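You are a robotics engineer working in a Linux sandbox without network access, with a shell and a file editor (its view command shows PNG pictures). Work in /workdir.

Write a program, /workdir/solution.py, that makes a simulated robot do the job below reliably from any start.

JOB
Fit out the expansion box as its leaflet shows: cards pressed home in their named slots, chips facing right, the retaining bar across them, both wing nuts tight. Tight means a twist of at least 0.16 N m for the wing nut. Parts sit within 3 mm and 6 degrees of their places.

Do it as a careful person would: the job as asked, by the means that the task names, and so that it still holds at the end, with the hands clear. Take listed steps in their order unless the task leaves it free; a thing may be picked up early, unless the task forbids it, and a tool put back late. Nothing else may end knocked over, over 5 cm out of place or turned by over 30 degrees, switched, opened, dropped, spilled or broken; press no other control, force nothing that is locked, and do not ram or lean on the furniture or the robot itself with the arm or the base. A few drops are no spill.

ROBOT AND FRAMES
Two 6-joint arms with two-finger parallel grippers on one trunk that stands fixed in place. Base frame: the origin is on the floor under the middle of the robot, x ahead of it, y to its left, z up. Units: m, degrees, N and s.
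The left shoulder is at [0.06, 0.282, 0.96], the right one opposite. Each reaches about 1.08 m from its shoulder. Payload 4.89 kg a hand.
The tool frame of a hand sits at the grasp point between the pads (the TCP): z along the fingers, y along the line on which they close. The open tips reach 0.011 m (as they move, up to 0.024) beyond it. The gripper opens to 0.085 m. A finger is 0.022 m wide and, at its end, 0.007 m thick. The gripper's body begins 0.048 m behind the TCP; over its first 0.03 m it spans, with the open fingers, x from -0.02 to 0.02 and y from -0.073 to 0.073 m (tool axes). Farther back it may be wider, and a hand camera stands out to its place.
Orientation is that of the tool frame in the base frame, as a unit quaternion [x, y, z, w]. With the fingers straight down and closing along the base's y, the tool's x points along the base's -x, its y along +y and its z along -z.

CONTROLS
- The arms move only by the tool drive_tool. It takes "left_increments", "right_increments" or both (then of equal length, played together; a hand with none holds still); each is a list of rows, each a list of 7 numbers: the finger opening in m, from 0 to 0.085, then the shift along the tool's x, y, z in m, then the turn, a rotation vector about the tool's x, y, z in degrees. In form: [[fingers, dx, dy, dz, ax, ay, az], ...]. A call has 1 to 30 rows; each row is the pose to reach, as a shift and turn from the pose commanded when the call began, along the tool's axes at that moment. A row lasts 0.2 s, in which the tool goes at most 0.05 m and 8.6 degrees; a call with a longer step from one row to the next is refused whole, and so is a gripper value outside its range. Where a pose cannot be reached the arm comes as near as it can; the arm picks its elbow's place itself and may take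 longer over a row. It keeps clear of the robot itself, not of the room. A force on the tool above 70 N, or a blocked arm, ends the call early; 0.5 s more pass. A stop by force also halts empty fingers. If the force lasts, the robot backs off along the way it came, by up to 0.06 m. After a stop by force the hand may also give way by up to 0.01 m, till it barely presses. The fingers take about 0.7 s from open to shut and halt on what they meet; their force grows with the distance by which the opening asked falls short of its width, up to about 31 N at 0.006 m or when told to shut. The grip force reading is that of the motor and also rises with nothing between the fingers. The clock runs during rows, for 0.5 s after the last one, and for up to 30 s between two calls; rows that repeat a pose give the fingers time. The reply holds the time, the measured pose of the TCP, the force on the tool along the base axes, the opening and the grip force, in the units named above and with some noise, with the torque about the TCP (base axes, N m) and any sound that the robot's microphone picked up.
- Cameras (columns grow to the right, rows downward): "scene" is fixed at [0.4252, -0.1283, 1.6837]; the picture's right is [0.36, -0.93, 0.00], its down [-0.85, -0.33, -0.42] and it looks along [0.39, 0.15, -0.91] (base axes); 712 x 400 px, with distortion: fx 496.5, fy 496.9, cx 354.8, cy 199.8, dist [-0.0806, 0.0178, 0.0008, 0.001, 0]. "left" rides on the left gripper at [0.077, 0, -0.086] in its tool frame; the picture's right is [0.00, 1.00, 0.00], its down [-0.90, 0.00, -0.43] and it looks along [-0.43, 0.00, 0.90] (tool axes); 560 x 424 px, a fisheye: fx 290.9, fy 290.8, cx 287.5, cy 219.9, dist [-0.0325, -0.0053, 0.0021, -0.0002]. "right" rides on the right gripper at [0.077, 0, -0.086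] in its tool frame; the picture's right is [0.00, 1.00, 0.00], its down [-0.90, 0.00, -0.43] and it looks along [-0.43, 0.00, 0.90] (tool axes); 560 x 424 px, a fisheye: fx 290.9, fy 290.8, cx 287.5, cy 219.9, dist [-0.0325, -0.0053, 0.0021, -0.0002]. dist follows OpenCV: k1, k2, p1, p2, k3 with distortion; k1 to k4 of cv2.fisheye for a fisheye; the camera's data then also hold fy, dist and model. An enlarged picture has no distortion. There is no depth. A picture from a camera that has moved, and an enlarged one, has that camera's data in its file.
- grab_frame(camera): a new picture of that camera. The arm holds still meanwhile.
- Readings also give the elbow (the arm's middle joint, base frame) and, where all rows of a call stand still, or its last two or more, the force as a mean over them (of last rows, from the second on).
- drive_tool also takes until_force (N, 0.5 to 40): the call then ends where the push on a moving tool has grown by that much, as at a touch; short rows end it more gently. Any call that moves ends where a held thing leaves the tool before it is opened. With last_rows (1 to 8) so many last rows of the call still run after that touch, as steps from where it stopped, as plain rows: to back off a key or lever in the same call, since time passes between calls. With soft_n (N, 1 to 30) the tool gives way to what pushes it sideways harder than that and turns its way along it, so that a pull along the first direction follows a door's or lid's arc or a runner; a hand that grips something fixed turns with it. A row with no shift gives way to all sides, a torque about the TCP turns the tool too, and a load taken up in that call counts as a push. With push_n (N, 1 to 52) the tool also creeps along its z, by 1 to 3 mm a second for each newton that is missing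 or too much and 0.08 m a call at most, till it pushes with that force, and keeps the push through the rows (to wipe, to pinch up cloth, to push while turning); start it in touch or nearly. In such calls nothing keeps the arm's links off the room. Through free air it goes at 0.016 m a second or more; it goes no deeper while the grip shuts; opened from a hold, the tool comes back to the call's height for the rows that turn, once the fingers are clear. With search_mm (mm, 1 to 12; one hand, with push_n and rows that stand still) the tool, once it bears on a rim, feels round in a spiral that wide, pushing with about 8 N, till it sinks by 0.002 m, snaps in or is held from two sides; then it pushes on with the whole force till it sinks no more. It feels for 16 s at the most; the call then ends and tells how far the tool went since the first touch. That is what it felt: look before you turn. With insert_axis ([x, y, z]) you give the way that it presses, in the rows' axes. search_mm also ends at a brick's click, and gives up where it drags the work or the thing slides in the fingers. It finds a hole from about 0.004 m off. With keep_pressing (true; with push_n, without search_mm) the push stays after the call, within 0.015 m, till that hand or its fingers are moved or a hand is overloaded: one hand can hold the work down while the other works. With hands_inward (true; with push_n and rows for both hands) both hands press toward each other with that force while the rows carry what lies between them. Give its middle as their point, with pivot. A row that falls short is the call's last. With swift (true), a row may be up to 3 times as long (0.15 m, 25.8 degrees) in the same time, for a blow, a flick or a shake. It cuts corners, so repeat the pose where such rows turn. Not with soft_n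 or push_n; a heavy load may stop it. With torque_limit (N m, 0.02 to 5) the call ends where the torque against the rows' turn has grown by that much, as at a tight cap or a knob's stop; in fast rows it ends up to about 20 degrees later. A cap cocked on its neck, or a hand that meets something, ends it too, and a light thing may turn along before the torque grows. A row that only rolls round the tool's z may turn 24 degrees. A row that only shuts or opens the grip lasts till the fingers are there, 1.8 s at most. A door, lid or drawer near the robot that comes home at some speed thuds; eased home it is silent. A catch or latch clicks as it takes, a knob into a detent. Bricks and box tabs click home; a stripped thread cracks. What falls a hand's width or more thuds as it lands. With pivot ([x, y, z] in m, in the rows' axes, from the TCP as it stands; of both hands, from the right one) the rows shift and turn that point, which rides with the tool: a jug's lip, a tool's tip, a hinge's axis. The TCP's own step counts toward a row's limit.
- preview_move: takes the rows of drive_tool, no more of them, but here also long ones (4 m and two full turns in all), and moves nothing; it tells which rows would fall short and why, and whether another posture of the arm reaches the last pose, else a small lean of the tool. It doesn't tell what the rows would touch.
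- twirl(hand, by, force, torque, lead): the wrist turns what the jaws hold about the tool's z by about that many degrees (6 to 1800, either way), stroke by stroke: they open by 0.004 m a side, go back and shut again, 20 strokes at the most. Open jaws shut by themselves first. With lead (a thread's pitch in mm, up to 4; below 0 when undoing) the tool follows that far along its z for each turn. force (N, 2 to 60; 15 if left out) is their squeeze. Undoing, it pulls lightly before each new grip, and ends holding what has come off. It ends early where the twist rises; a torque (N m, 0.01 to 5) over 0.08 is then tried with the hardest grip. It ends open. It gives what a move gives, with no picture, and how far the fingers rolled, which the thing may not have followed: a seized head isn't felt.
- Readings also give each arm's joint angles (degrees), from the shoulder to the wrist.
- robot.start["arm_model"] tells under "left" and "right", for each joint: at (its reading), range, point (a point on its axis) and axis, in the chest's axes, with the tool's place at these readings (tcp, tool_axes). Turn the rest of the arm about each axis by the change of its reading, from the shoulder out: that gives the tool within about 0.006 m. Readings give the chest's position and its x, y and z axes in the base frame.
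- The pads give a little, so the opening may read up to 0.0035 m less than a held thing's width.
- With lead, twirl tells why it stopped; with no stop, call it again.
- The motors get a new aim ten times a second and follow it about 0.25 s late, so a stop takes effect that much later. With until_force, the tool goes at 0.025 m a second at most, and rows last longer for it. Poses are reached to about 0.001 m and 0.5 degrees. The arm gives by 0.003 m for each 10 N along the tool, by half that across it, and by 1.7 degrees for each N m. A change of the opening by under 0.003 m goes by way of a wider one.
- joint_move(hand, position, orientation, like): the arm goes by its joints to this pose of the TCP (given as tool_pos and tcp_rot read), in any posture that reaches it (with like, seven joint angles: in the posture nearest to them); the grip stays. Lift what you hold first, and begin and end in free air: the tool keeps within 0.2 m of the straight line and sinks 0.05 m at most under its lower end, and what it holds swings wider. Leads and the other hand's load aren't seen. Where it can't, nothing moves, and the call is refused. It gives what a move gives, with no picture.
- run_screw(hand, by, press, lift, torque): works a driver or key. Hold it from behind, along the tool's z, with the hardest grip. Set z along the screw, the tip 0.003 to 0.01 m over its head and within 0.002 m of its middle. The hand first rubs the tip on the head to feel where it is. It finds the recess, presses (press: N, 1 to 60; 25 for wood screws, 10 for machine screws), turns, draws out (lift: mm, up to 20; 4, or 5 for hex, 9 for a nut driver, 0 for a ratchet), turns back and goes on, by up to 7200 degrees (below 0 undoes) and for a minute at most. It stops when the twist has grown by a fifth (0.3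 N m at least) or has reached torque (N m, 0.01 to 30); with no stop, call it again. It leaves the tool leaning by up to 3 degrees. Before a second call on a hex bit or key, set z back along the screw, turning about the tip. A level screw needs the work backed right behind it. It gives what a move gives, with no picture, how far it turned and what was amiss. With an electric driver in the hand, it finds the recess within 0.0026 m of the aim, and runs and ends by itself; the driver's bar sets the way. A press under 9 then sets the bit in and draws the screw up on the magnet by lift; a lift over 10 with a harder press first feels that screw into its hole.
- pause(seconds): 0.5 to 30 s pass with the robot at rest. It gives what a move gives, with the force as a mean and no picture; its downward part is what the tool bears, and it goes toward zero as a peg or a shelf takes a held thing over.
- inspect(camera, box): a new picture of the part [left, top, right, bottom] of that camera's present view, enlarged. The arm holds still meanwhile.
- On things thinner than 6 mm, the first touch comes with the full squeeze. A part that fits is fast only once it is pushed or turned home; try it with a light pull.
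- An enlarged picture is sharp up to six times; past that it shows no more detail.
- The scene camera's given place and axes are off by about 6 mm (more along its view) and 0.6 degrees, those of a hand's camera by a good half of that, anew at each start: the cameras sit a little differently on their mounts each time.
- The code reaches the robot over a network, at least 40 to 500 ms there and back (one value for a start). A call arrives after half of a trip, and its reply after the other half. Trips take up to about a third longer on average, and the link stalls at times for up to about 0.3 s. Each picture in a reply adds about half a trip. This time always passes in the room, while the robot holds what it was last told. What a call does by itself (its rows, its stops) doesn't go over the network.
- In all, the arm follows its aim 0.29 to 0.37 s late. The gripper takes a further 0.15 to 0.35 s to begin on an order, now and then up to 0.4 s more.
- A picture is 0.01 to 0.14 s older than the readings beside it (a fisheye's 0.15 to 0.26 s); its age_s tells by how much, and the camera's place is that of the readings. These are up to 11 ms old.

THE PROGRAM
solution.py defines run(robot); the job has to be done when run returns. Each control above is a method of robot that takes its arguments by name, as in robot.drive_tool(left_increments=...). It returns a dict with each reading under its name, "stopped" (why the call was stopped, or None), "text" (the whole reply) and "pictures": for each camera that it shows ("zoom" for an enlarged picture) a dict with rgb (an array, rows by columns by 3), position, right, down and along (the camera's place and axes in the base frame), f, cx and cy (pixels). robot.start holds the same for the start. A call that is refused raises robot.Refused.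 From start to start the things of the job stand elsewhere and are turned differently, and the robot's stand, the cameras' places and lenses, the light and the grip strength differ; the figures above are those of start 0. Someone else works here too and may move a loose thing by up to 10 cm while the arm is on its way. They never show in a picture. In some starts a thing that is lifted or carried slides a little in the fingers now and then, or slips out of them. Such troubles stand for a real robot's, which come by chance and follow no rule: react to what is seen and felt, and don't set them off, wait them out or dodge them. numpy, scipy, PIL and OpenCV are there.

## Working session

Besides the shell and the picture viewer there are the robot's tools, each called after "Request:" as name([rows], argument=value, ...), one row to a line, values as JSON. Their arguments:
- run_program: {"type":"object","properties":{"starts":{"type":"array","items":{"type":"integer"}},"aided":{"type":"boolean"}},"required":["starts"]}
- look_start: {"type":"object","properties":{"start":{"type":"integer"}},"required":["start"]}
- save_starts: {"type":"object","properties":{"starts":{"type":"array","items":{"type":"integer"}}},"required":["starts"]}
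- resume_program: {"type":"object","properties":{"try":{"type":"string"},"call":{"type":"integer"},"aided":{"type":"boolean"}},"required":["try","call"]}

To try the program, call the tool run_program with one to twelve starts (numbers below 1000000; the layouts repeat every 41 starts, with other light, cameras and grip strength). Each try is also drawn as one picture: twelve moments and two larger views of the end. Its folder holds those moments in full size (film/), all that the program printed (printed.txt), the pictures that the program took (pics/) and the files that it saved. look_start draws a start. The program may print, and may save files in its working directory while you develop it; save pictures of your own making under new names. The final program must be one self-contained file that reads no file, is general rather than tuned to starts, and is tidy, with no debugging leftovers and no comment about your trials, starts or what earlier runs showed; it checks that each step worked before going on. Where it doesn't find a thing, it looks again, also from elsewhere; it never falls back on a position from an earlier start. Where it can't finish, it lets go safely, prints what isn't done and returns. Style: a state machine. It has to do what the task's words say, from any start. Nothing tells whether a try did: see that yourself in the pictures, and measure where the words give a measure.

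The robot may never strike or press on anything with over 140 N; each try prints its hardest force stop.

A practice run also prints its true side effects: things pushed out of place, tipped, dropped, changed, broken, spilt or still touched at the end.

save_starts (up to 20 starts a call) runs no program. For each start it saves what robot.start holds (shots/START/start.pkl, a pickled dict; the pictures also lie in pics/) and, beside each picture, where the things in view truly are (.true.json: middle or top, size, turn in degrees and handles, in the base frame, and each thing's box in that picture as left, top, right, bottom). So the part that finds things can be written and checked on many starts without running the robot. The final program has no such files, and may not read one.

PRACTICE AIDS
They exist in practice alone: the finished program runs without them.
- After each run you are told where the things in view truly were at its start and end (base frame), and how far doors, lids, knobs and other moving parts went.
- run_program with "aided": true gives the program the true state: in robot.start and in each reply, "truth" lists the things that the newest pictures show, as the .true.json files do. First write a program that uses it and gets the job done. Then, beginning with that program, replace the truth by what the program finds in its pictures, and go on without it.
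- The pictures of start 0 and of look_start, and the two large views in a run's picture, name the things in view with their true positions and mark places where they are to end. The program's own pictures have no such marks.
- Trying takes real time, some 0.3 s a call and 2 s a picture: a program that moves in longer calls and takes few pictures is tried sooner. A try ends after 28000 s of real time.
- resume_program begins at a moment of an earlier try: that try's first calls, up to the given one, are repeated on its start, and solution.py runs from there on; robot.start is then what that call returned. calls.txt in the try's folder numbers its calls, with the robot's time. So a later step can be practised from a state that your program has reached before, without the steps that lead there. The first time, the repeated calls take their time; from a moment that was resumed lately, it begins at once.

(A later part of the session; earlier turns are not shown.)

```bash
cd /workdir/runs; cut -c1-210 033_start11/dev.txt; echo; cut -c1-210 033_start3/dev.txt
```

```text
0s c0 find_box memory card left
8s c4 survey memory card left
161s c106 LOOSE fit26 v33-35 wing nut share 0.24 at [1020.4  306.4  743.0] err [  7.2 -48.6  24.1] yaw -15.2 tilt 79.2/0 7s
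179s c115 LOOSE fit34 v36-38 wing nut share 0.32 at [823.6 152.6 752.2] err [-161.8 -195.5   23.1] yaw 85.4 tilt 159.4/0 7s
198s c124 LOOSE fit42 v39-41 wing nut share 0.00 at [997.1 370.6 742.8] err [46.5 20.4 11.4] yaw -87.5 tilt 134.4/0 6s
241s c147 heard: thud
241s c147 TROUBLE carry DROPPED on purpose
257s c161 LOOSE fit52 v46-48 memory card share 1.01 at [809.2 -64.9 750.7] err [-0.2 -0.8  0.0] yaw -0.0 tilt 67.7/68 8s
257s c161 grasp memory card right makeshift w53 at [3.0 0.0 4.5] lean 90 world lean 22 0s
283s c172 take True width 54.0/53.4 [-1.8  2.9  1.8]
286s c174 hand_over memory card right
286s c174 meeting [806.1 132.1 962.4] tilt 45 firm w12 at [  0.0   0.0 -28.0] lean 0 gap 7 1s
310s c182 hand_over memory card right
324s c184 meeting [793.2 131.9 965.1] tilt 42 firm w12 at [ -0.0  -0.0 -28.0] lean 0 gap 7 1s
390s c226 the memory card is in place
395s c229 fit63 v62 _run_code/pick/measure left video card share 0.69 moved [-5.8  0.0  0.0] [ 0.1 -0.1 -1.1] err [ 0.2 -0.8 -0.5] yaw -1.6 tilt 0.2/3
414s c242 heard: thud
414s c242 TROUBLE carry DROPPED on purpose
429s c256 LOOSE fit71 v64-66 video card share 0.94 at [813.6 -88.2 760.1] err [ 0.4  0.3 -0.8] yaw 1.8 tilt 73.8/74 8s
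429s c256 grasp video card left makeshift w53 at [-0.1  0.0  4.9] lean 105 world lean 33 0s
458s c268 take True width 54.1/53.4 [ 0.2 -0.2  1.4]
461s c270 hand_over video card left
461s c270 meeting [779.5  73.3 955.2] tilt 54 firm w12 at [  0.0   1.4 -15.9] lean 10 gap 6 1s
531s c312 the video card is in place
555s c328 TROUBLE carry DROPPED on purpose
571s c342 LOOSE fit89 v80-82 sound card share 1.02 at [ 800.4 -243.9  770.5] err [-0.5 -0.7  0.1] yaw 0.7 tilt 88.5/88 9s
571s c342 grasp sound card right makeshift w53 at [3.0 0.0 4.5] lean 90 world lean 2 0s
598s c353 take True width 53.9/53.4 [-0.2 -0.1 -0.1]
600s c355 hand_over sound card right
600s c355 meeting [806.2 132.0 962.4] tilt 45 firm w12 at [  0.0   0.0 -33.0] lean 0 gap 7 1s
692s c410 the sound card is in place
715s c424 take False width 22.1/12.0 [0.6 0.0 0.0]
715s c424 TROUBLE pick the disk card was not gripped
731s c439 LOOSE fit107 v96-98 disk card share 1.01 at [ 804.5 -161.7  769.4] err [-0.7 -0.2 -0.0] yaw 0.4 tilt 3.2/3 9s
731s c439 grasp disk card right makeshift w53 at [ 0.0  0.0 -6.0] lean 0 world lean 3 1s
757s c448 take True width 53.9/53.4 [0.0 0.0 0.2]
761s c451 stopped: stopped in row 5 (right hand): the held thing left the tool; the commanded pose is now the measured one
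761s c451 TROUBLE carry the disk card slipped out of the right hand
762s c452 heard: thud
763s c453 heard: thud
773s c460 fit109 v101 search/examine_card/read_card right disk card share 0.26 moved [-1.5 -0.0  0.2] [ 0.8  1.9 -0.9] err [-29.3 241.2 783.2] yaw 75.2 tilt 2.1/88
779s c463 fit110 v102 search/examine_card/read_card right disk card share 0.19 moved [-1.9  2.7  0.1] [ 0.1 -2.1  1.1] err [-18.4 493.4 782.7] yaw 79.9 tilt 2.1/88
788s c469 fit111 v104 search/examine_card/read_card right disk card share 0.41 moved [ 0.8  0.6 -3.3] [0.1 0.6 1.0] err [-56.1 228.6 779.9] yaw 74.7 tilt 0.6/88
804s c476 fit112 v106 search/examine_card/read_card left disk card share 0.19 moved [-0.6  0.2  2.0] [ 1.5 -0.1  0.6] err [-65.4 709.2 786.0] yaw 75.5 tilt 1.5/88
808s c479 fit113 v107 search/examine_card/read_card left disk card share 0.30 moved [  3.3 -10.1  -0.5] [-0.1  0.1  2.0] err [-29.8 688.6 781.0] yaw 75.2 tilt 0.1/88
818s c485 fit114 v109 search/examine_card/read_card left disk card share 0.26 moved [0.6 1.8 3.8] [ 1.5 -3.7 -1.6] err [-75.5 713.2 787.6] yaw 70.8 tilt 4.0/88
822s c488 fit115 v110 search/examine_card/read_card left disk card share 0.16 moved [ 0.1 -0.2  0.1] [ 0.6 -0.9  0.1] err [-63.9 729.2 784.2] yaw 75.3 tilt 1.1/88
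843s c499 fit116 v113 search/examine_card/read_card left disk card share 0.20 moved [-4.7 -2.9 -1.1] [ 2.6 -1.8  2.0] err [ 79.0 905.7 780.8] yaw -21.1 tilt 3.1/88
847s c502 fit117 v114 search/examine_card/read_card left disk card share 0.17 moved [-9.6  6.1 -1.1] [0.5 0.6 2.2] err [-50.8 831.4 782.5] yaw -20.0 tilt 0.8/88
847s c502 NOT FOUND disk card [{'name': 'disk card', 'centre': [0.677, -0.499, 0.005], 'size': [0.012, 0.11, 0.086], 'yaw': 105.0, 'tilt': 88, 'foot_top_z': [-0.002, 0.012]}]
847s c502 TROUBLE find_part the disk card is not to be found
863s c511 fit118 v116 search/examine_card/read_card right disk card share 0.23 moved [-1.6  2.9 -0.3] [ 0.6 -4.1 -2.0] err [-16.1 495.2 783.1] yaw 76.3 tilt 4.1/88
867s c514 fit119 v117 search/examine_card/read_card right disk card share 0.28 moved [ 0.4 -0.3 -0.4] [1.2 1.1 0.5] err [-65.0 291.6 781.5] yaw 76.9 tilt 1.6/88
876s c520 fit120 v119 search/examine_card/read_card right disk card share 0.31 moved [-7.2 -2.0 -0.3] [-0.2  0.3 -0.8] err [-29.4 474.6 781.5] yaw 74.9 tilt 0.4/88
880s c523 fit121 v120 search/examine_card/read_card right disk card share 0.34 moved [ 7.6 -1.9 -0.3] [-1.4  0.4  4.4] err [-30.0 456.6 782.5] yaw 75.3 tilt 1.5/88
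894s c530 fit122 v122 search/examine_card/read_card left disk card share 0.19 moved [-0.2 -0.3  0.4] [ 0.0  0.4 -0.1] err [-65.7 708.8 784.2] yaw 75.1 tilt 0.4/88
898s c533 fit123 v123 search/examine_card/read_card left disk card share 0.29 moved [-1.6 -3.4  0.4] [ 0.1  2.0 -0.4] err [-28.9 671.5 782.7] yaw 75.1 tilt 2.0/88
907s c539 fit124 v125 search/examine_card/read_card left disk card share 0.16 moved [ 7.2 10.3 -1.1] [ 2.8 -1.3 -4.9] err [-58.2 735.4 780.5] yaw -12.8 tilt 3.1/88
911s c542 fit125 v126 search/examine_card/read_card left disk card share 0.38 moved [-6.2  6.2 -0.0] [-0.7 -0.2 -4.8] err [-30.5 736.3 783.3] yaw 75.0 tilt 0.7/88
933s c554 fit126 v129 search/examine_card/read_card left disk card share 0.35 moved [-1.4  0.2 -0.6] [ 3.3 -4.0 -0.5] err [ 53.6 907.2 781.9] yaw 80.2 tilt 5.2/88
933s c554 NOT FOUND disk card [{'name': 'disk card', 'centre': [0.677, -0.499, 0.005], 'size': [0.012, 0.11, 0.086], 'yaw': 105.0, 'tilt': 88, 'foot_top_z': [-0.002, 0.012]}]
933s c554 TROUBLE find_part the disk card is not to be found
936s c556 give_up disk card left
936s c556 SKIPPED disk card
961s c568 heard: thud
961s c568 TROUBLE carry DROPPED on purpose
979s c582 LOOSE fit135 v132-134 printer card share 1.02 at [872.6 -57.9 746.0] err [-0.5 -0.3 -0.2] yaw -2.7 tilt 85.3/86 6s
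979s c582 TROUBLE pick no hand can grasp the printer card
988s c584 TROUBLE pick no hand can grasp the printer card
991s c586 TROUBLE pick no hand can grasp the printer card
993s c588 TROUBLE pick no hand can grasp the printer card
995s c590 TROUBLE pick no hand can grasp the printer card
997s c592 TROUBLE pick no hand can grasp the printer card
1000s c594 TROUBLE pick no hand can grasp the printer card
1002s c596 give_up printer card right
1002s c596 SKIPPED printer card
1025s c610 heard: thud
1025s c610 TROUBLE carry DROPPED on purpose
1041s c625 LOOSE fit144 v137-139 retaining bar share 0.66 at [794.8 357.8 752.5] err [-0.3 -0.5 -0.3] yaw 0.1 tilt 2.5/0 5s
1096s c666 the retaining bar is in place
1096s c666 grasp left wing nut left firm w33 at [-0.0 -6.1  7.1] lean 40 world lean 40 0s
1157s c709 the left wing nut is in place
1213s c747 the right wing nut is in place
1213s c747 finish None left

0s c0 find_box memory card left
10s c6 survey memory card left
186s c120 heard: thud
186s c120 TROUBLE carry DROPPED on purpose
195s c129 the memory card is in place
220s c145 TROUBLE carry DROPPED on purpose
237s c159 LOOSE fit31 v40-42 video card share 0.89 at [804.4 -57.6 759.7] err [-0.4 -0.3  0.1] yaw -0.3 tilt 70.4/70 9s
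237s c159 grasp video card right makeshift w16 at [-6.0  6.9 -8.0] lean 90 world lean 22 1s
264s c171 take True width 16.0/16.0 [ 0.1 -0.1 -0.0]
267s c173 hand_over video card right
267s c173 meeting [807.4 -46.0 915.4] tilt 135 makeshift w4 at [  0.0   0.0 -54.0] lean 180 gap 18 1s
290s c188 take True width 5.4/4.5 [-1.3  0.9 -0.2]
297s c191 hand_over video card left
297s c191 meeting [747.6 -48.8 961.1] tilt 105 firm w12 at [  0.0  12.5 -29.7] lean 30 gap 18 1s
342s c219 fit39 v52 carry/measure_held/measure left video card share 0.42 moved [  0.2   0.7 -17.6] [-0.9  0.1  0.0] err [ -0.4  -0.5 -17.5] yaw -0.6 tilt 1.1/0
342s c219 fit40 v52 carry/measure_held/measure right video card share 0.66 moved [  0.3  -4.7 -14.5] [-3.8 -0.2 -0.0] err [ -8.0   0.1 -14.2] yaw -0.6 tilt 4.0/0
349s c225 fit42 v54 carry/measure_held/measure left video card share 0.46 moved [-0.5  5.3 -2.0] [1.3 0.2 0.3] err [ -0.6   0.3 -16.4] yaw -0.2 tilt 1.0/4
349s c225 fit43 v54 carry/measure_held/measure right video card share 0.70 moved [-0.4 -4.1 -0.1] [-1.8  0.1  0.5] err [-12.2   1.5 -14.4] yaw -0.0 tilt 2.1/4
362s c237 fit45 v56 carry/measure_held/measure left video card share 0.41 moved [-0.0  6.8 -1.7] [-0.1 -0.4 -0.1] err [ -4.6   1.0 -17.3] yaw 0.3 tilt 0.6/6
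362s c237 fit46 v56 carry/measure_held/measure right video card share 0.72 moved [ 0.1 -7.4  2.8] [-1.7 -0.3  0.1] err [-20.0   2.7 -12.8] yaw 0.6 tilt 1.6/6
391s c259 fit48 v59 check_seat/seen_in_box/read_card right video card share 0.41 moved [ 2.6 -3.1 -3.1] [-2.3  0.3  0.7] err [-15.9   2.7 -13.9] yaw -1.0 tilt 2.3/33
391s c259 TROUBLE check_seat the video card does not sit in its place
401s c268 fit50 v62 search/seen_in_box/read_card right video card share 0.48 moved [  3.0  -7.1 -31.1] [10.9  3.8  0.7] err [ -9.8   4.3 -23.7] yaw -0.7 tilt 11.5/33
414s c280 LOOSE fit58 v64-66 video card share 0.94 at [821.3  34.9 757.9] err [-0.3  0.3  0.7] yaw -0.6 tilt 32.5/33 7s
414s c280 grasp video card left firm w12 at [ -0.0  -0.0 -33.0] lean 0 world lean 32 1s
488s c330 the video card is in place
515s c346 heard: thud
515s c346 TROUBLE carry DROPPED on purpose
516s c347 heard: thud, thud
554s c369 NOT FOUND sound card [{'name': 'sound card', 'centre': [0.824, -0.267, 0.005], 'size': [0.012, 0.11, 0.086], 'yaw': -136.0, 'tilt': 88, 'foot_top_z': [-0.002, 0.012]}]
554s c369 TROUBLE find_part the sound card is not to be found
599s c393 NOT FOUND sound card [{'name': 'sound card', 'centre': [0.824, -0.267, 0.005], 'size': [0.012, 0.11, 0.086], 'yaw': -136.0, 'tilt': 88, 'foot_top_z': [-0.002, 0.012]}]
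599s c393 TROUBLE find_part the sound card is not to be found
644s c417 NOT FOUND sound card [{'name': 'sound card', 'centre': [0.824, -0.267, 0.005], 'size': [0.012, 0.11, 0.086], 'yaw': -136.0, 'tilt': 88, 'foot_top_z': [-0.002, 0.012]}]
644s c417 TROUBLE find_part the sound card is not to be found
647s c419 give_up sound card left
647s c419 SKIPPED sound card
673s c436 TROUBLE carry DROPPED on purpose
688s c450 LOOSE fit76 v97-99 disk card share 0.97 at [819.7 -79.9 763.9] err [-0.0  0.4  0.3] yaw -0.5 tilt 50.9/51 8s
688s c450 grasp disk card right makeshift w53 at [-3.9  0.0 -9.9] lean 45 world lean 36 1s
714s c461 take True width 54.2/53.4 [ 0.5 -0.3  1.8]
717s c463 hand_over disk card right
717s c463 meeting [777.3 -36.4 978.5] tilt 60 makeshift w4 at [  0.0 -31.0 -50.0] lean 90 gap 18 1s
742s c478 take True width 5.5/4.5 [-0.9  0.3 -0.0]
748s c481 hand_over disk card left
748s c481 meeting [807.5 -45.9 994.0] tilt 45 firm w12 at [  0.0   0.0 -33.0] lean 0 gap 18 1s
813s c523 the disk card is in place
840s c538 TROUBLE carry DROPPED on purpose
852s c547 fit89 v116 search/seen_in_box/read_card right printer card share 0.44 moved [ -2.2  -9.6 -20.6] [8.3 1.3 1.4] err [  1.6   3.9 -18.6] yaw 0.8 tilt 8.4/16
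866s c559 LOOSE fit97 v118-120 printer card share 1.00 at [805.9 -67.4 757.7] err [-0.2  0.5  1.0] yaw -0.5 tilt 16.3/16 8s
866s c559 grasp printer card right firm w12 at [ -0.0  -1.2 -21.9] lean 5 world lean 11 2s
924s c598 the printer card is in place
951s c615 TROUBLE carry DROPPED on purpose
967s c630 LOOSE fit114 v132-134 retaining bar share 0.62 at [755.6 176.6 749.9] err [-0.0  0.0  0.8] yaw -0.2 tilt 2.6/0 4s
1025s c674 the retaining bar is in place
1068s c704 the left wing nut is in place
1124s c745 the right wing nut is in place
1124s c745 finish None left
```

```bash
cd /workdir/runs; cut -c1-200 033_start5/dev.txt; echo; grep -v examine_card 033_start6/dev.txt | cut -c1-200
```

```text
0s c0 find_box memory card left
11s c6 survey memory card left
190s c119 heard: thud
190s c119 TROUBLE carry DROPPED on purpose
206s c133 LOOSE fit28 v36-38 memory card share 0.90 at [ 813.9 -249.5  770.2] err [ 0.1 -0.5  0.0] yaw -0.1 tilt 3.3/3 7s
270s c173 the memory card is in place
298s c189 TROUBLE carry DROPPED on purpose
310s c198 fit39 v51 search/seen_in_box/read_card right video card share 0.37 moved [ 1.2  1.1 -8.8] [-5.5 -2.9 -0.7] err [-2.4 -7.5  6.7] yaw 4.0 tilt 6.2/65
331s c211 LOOSE fit47 v53-55 video card share 0.93 at [719.1 115.2 799.6] err [ 0.2 -0.5  0.4] yaw -0.2 tilt 65.5/65 7s
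331s c211 grasp video card left makeshift w16 at [ 6.0  6.9 -8.0] lean 90 world lean 34 0s
365s c228 take False width 28.0/16.0 [-0.1 -0.2 -0.3]
365s c228 TROUBLE pick the video card was not gripped
378s c238 fit50 v59 search/seen_in_box/read_card left video card share 0.40 moved [ -4.2  -4.7 -32.0] [ 0.1 -0.8  0.3] err [-11.3   0.5  -9.6] yaw -7.4 tilt 0.8/90
392s c250 LOOSE fit58 v61-63 video card share 0.88 at [734.5 101.6 763.6] err [-0.3 -0.8 -0.4] yaw -0.1 tilt 89.9/90 8s
392s c250 TROUBLE pick no hand can grasp the video card
404s c252 TROUBLE pick no hand can grasp the video card
406s c254 TROUBLE pick no hand can grasp the video card
409s c256 TROUBLE pick no hand can grasp the video card
412s c258 TROUBLE pick no hand can grasp the video card
414s c260 TROUBLE pick no hand can grasp the video card
417s c262 give_up video card left
417s c262 SKIPPED video card
439s c274 heard: thud
439s c274 TROUBLE carry DROPPED on purpose
455s c288 LOOSE fit67 v66-68 sound card share 0.82 at [ 809.6 -326.0  762.8] err [ 0.5 -0.0 -1.0] yaw -0.7 tilt 112.8/114 8s
455s c288 grasp sound card right makeshift w53 at [-2.9  0.0  4.5] lean 120 world lean 7 0s
482s c300 take True width 53.9/53.4 [-0.1 -0.1  0.2]
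484s c302 hand_over sound card right
484s c302 meeting [717.3 103.3 944.6] tilt 60 firm w12 at [  0.0   0.0 -33.0] lean 0 gap 7 1s
567s c350 the sound card is in place
597s c367 heard: thud
597s c367 TROUBLE carry DROPPED on purpose
613s c381 LOOSE fit85 v82-84 disk card share 0.89 at [760.3 -89.3 749.5] err [-0.1 -0.3  0.3] yaw -0.1 tilt 67.5/67 9s
613s c381 grasp disk card right makeshift w53 at [ -2.7   0.0 -10.8] lean 60 world lean 8 0s
642s c393 take True width 54.1/53.4 [-0.1 -0.1  0.2]
645s c395 hand_over disk card right
645s c395 meeting [696.3  34.6 967.4] tilt 69 makeshift w4 at [  0.0 -31.0 -50.0] lean 90 gap 18 1s
657s c401 hand_over disk card right
662s c402 meeting [757.0  51.6 972.3] tilt 66 makeshift w4 at [  0.0  31.0 -50.0] lean 90 gap 18 1s
692s c418 take True width 5.7/4.5 [ 1.5  0.9 -0.1]
700s c421 hand_over disk card left
700s c421 meeting [723.6  36.2 994.1] tilt 45 firm w12 at [ -0.0  -0.0 -33.0] lean 0 gap 18 2s
776s c465 the disk card is in place
806s c483 TROUBLE carry DROPPED on purpose
878s c538 the printer card is in place
908s c555 heard: thud
908s c555 TROUBLE carry DROPPED on purpose
925s c570 LOOSE fit116 v115-117 retaining bar share 0.69 at [729.0 247.2 749.6] err [-0.4 -0.2  0.5] yaw 0.5 tilt 0.4/0 7s
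995s c620 the retaining bar is in place
1057s c663 the left wing nut is in place
1100s c689 the right wing nut is in place
1100s c689 finish None left

0s c0 find_box memory card left
13s c4 survey memory card right
153s c91 heard: thud
153s c91 TROUBLE carry DROPPED on purpose
169s c105 LOOSE fit22 v30-32 memory card share 0.92 at [ 230.5 -720.6  786.9] err [ 0.3 -0.1 -0.1] yaw -0.6 tilt 180.0/180 8s
169s c105 TROUBLE pick no hand can grasp the memory card
182s c107 TROUBLE pick no hand can grasp the memory card
184s c109 TROUBLE pick no hand can grasp the memory card
186s c111 TROUBLE pick no hand can grasp the memory card
189s c113 TROUBLE pick no hand can grasp the memory card
191s c115 TROUBLE pick no hand can grasp the memory card
194s c117 TROUBLE pick no hand can grasp the memory card
196s c119 give_up memory card right
196s c119 SKIPPED memory card
226s c135 heard: thud
226s c135 TROUBLE carry DROPPED on purpose
244s c149 LOOSE fit31 v35-37 video card share 0.90 at [ 493.2 -517.9  760.5] err [0.0 0.1 0.4] yaw -0.6 tilt 75.5/76 9s
244s c149 grasp video card right makeshift w16 at [-6.0  6.9 -8.0] lean 90 world lean 17 0s
272s c161 take True width 15.9/16.0 [ 0.3 -0.2  0.5]
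275s c163 hand_over video card right
275s c163 meeting [ 509.1 -373.4  914.8] tilt 135 makeshift w4 at [  0.0   0.0 -54.0] lean 180 gap 18 1s
288s c168 hand_over video card right
293s c169 meeting [ 508.6 -374.1  921.3] tilt 133 makeshift w4 at [  0.0   0.0 -54.0] lean 180 gap 18 1s
317s c183 take True width 5.8/4.5 [ 0.2  0.4 -0.0]
324s c186 hand_over video card left
324s c186 meeting [ 539.6 -240.3  960.2] tilt 105 firm w12 at [  0.0  12.5 -29.7] lean 30 gap 18 1s
373s c212 fit40 v47 carry/measure_held/measure left video card share 0.52 moved [ -0.5  -1.0 -15.0] [-0.8  0.0  0.7] err [ -0.8   1.7 -15.3] yaw 0.3 tilt 0.9/0
373s c212 fit41 v47 carry/measure_held/measure right video card share 0.62 moved [ -0.2   0.4 -13.9] [-3.9 -0.1  0.2] err [ -1.8   2.2 -14.1] yaw -0.2 tilt 4.1/0
373s c213 fit42 v48 carry/measure_held/measure left video card share 0.51 moved [ -0.4  -0.4 -15.7] [-1.5  0.2  0.7] err [ -0.8   1.7 -16.0] yaw 0.2 tilt 1.7/0
373s c213 fit43 v48 carry/measure_held/measure right video card share 0.71 moved [ -0.3   7.0 -18.7] [-0.3 -0.1  0.3] err [  4.5  -4.8 -19.0] yaw -0.1 tilt 0.4/0
389s c225 fit45 v50 carry/measure_held/measure left video card share 0.54 moved [-0.2 -8.3  3.5] [-0.7  0.0  0.5] err [ -0.8   2.0 -15.7] yaw 0.3 tilt 0.8/0
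389s c225 fit46 v50 carry/measure_held/measure right video card share 0.69 moved [-0.6 -1.2  0.3] [ 0.2 -0.3  0.6] err [  4.4  -3.9 -19.0] yaw 0.4 tilt 0.2/0
420s c246 fit48 v53 check_seat/seen_in_box/read_card right video card share 0.52 moved [ 3.8  2.9 -3.8] [ 2.1 -0.2 -0.2] err [ -0.2  -4.6 -13.1] yaw -0.6 tilt 2.2/27
420s c246 TROUBLE check_seat the video card does not sit in its place
430s c255 fit50 v56 search/seen_in_box/read_card right video card share 0.42 moved [  1.8   9.6 -26.0] [-6.0  1.3 -0.2] err [  2.6  -3.2 -17.5] yaw -0.7 tilt 6.2/27
445s c267 LOOSE fit58 v58-60 video card share 1.01 at [ 563.8 -466.2  758.3] err [-0.6 -0.5  0.1] yaw -0.1 tilt 26.8/27 9s
445s c267 grasp video card right firm w12 at [  0.0  10.6 -30.7] lean 25 world lean 3 0s
505s c304 the video card is in place
505s c304 grasp sound card right makeshift w53 at [ 0.0 -0.0 -6.0] lean 0 world lean 1 1s
526s c316 take True width 54.2/53.4 [ 0.0 -0.1  0.1]
532s c320 heard: thud
532s c320 TROUBLE carry DROPPED on purpose
551s c334 LOOSE fit74 v72-74 sound card share 0.89 at [ 227.5 -809.8  747.7] err [-0.2  0.6 -0.1] yaw -0.1 tilt 67.1/67 7s
551s c334 grasp sound card right makeshift w53 at [  2.7  -0.0 -10.8] lean 60 world lean 8 0s
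578s c346 take True width 53.9/53.4 [0.1 0.0 0.2]
580s c348 hand_over sound card right
580s c348 meeting [ 524.7 -527.2  989.1] tilt 47 makeshift w4 at [  0.0 -31.0 -50.0] lean 90 gap 18 1s
606s c361 take True width 5.8/4.5 [-2.2  0.7  0.2]
619s c365 hand_over sound card left
619s c365 meeting [ 509.1 -373.4  994.0] tilt 45 firm w12 at [  0.0   0.0 -33.0] lean 0 gap 18 2s
700s c416 the sound card is in place
705s c419 fit85 v87 _run_code/pick/measure right disk card share 0.76 moved [-5.5 -0.2  0.1] [ 0.0 -0.1  0.4] err [ 2.4  1.6 -0.6] yaw 0.2 tilt 1.7/3
723s c431 heard: thud
723s c431 TROUBLE carry DROPPED on purpose
724s c432 heard: thud
770s c463 LOOSE fit96 v95-97 disk card share 0.00 at [ 514.9 -489.8  807.5] err [ 634.9 -299.3  702.6] yaw 84.0 tilt 27.2/88 7s
806s c478 LOOSE fit105 v100-102 disk card share 0.00 at [ -52.3 -915.0  747.1] err [ 115.7 -779.6  692.8] yaw 86.3 tilt 53.7/88 6s
833s c488 NOT FOUND disk card [{'name': 'disk card', 'centre': [-0.172, -0.154, 0.051], 'size': [0.012, 0.11, 0.086], 'yaw': 46.0, 'tilt': 88, 'foot_top_z': [0.044, 0.059]}]
833s c488 TROUBLE find_part the disk card is not to be found
875s c514 LOOSE fit116 v111-113 disk card share 0.00 at [ 514.7 -490.0  808.2] err [ 718.7 -306.4  678.7] yaw 14.6 tilt 88.8/88 5s
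908s c529 LOOSE fit125 v116-118 disk card share 0.00 at [ -49.2 -912.3  745.7] err [ 108.9 -786.1  691.9] yaw -86.4 tilt 52.9/88 7s
935s c538 NOT FOUND disk card [{'name': 'disk card', 'centre': [-0.172, -0.154, 0.051], 'size': [0.012, 0.11, 0.086], 'yaw': 46.0, 'tilt': 88, 'foot_top_z': [0.044, 0.059]}]
935s c538 TROUBLE find_part the disk card is not to be found
981s c567 LOOSE fit137 v128-130 disk card share 0.00 at [ 515.9 -491.4  808.0] err [ 686.9 -251.2  704.2] yaw 83.9 tilt 11.8/88 5s
1018s c585 LOOSE fit147 v134-136 disk card share 0.00 at [ -50.0 -912.9  746.0] err [ 118.7 -780.8  695.5] yaw 84.0 tilt 62.2/88 6s
1043s c594 NOT FOUND disk card [{'name': 'disk card', 'centre': [-0.172, -0.154, 0.051], 'size': [0.012, 0.11, 0.086], 'yaw': 46.0, 'tilt': 88, 'foot_top_z': [0.044, 0.059]}]
1043s c594 TROUBLE find_part the disk card is not to be found
1046s c596 give_up disk card right
1046s c596 SKIPPED disk card
1070s c608 heard: thud
1070s c608 TROUBLE carry DROPPED on purpose
1091s c623 LOOSE fit158 v142-144 printer card share 0.84 at [ 388.3 -580.8  745.6] err [-0.3 -0.2 -1.0] yaw -0.6 tilt 121.7/122 7s
1091s c623 TROUBLE pick no hand can grasp the printer card
1102s c625 TROUBLE pick no hand can grasp the printer card
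1104s c627 TROUBLE pick no hand can grasp the printer card
1107s c629 TROUBLE pick no hand can grasp the printer card
1109s c631 TROUBLE pick no hand can grasp the printer card
1112s c633 TROUBLE pick no hand can grasp the printer card
1114s c635 TROUBLE pick no hand can grasp the printer card
1117s c637 give_up printer card right
1117s c637 SKIPPED printer card
1142s c652 TROUBLE carry DROPPED on purpose
1160s c667 LOOSE fit167 v147-149 retaining bar share 0.52 at [ 595.2 -451.6  757.5] err [-23.5  -4.3   9.1] yaw -0.6 tilt 23.6/23 5s
1174s c673 LOOSE fit175 v147-151 retaining bar share 0.53 at [ 595.2 -451.6  757.5] err [-16.6  -3.1   6.3] yaw -0.6 tilt 22.7/23 7s
1194s c682 LOOSE fit183 v152-154 retaining bar share 0.13 at [ 460.8 -564.7  756.1] err [-344.7 -228.0  128.8] yaw 62.4 tilt 60.2/23 4s
1212s c691 LOOSE fit191 v155-157 retaining bar share 0.59 at [ 704.5 -425.9  757.1] err [-30.8  -5.7  11.7] yaw -0.6 tilt 24.2/23 4s
1226s c697 LOOSE fit199 v155-159 retaining bar share 0.56 at [ 704.5 -425.9  757.1] err [-44.8  -8.3  16.9] yaw -0.6 tilt 23.2/23 8s
1241s c700 fit200 v160 search/examine_bar/measure right retaining bar share 0.72 moved [ 6.4 -1.0  0.6] [ 0.5 -0.3 -0.2] err [215.7  -7.4 -23.4] yaw 34.0 tilt 0.6/23
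1244s c703 fit201 v161 search/examine_bar/measure right retaining bar share 0.50 moved [-16.0  -1.2  -0.8] [-1.0  1.0  1.2] err [ 25.7   3.9 -26.2] yaw 0.8 tilt 1.4/23
1260s c715 LOOSE fit209 v163-165 retaining bar share 0.61 at [ 653.9 -457.4  746.4] err [-6.1 -1.1  3.0] yaw -0.6 tilt 22.6/23 5s
1275s c721 LOOSE fit217 v163-167 retaining bar share 0.65 at [ 653.9 -457.4  746.4] err [-6.2 -1.2  3.0] yaw -0.6 tilt 22.8/23 8s
1275s c721 grasp retaining bar right firm w20 at [ -7.5   0.0 -10.3] lean 20 world lean 11 0s
1290s c724 fit218 v168 _run_code/pick/measure right retaining bar share 0.71 moved [-0.7 -0.2  1.4] [0.0 0.7 0.0] err [-5.2 -0.5  4.0] yaw -0.4 tilt 22.2/23
1310s c740 fit221 v171 carry/measure_held/measure left retaining bar share 0.90 moved [-5.6  0.2 -0.3] [-0.1 -0.4  0.4] err [ 0.4 -0.6 -0.5] yaw 0.1 tilt 0.6/1
1337s c760 the retaining bar is in place
1390s c795 the left wing nut is in place
1440s c826 the right wing nut is in place
1440s c826 finish None right
```

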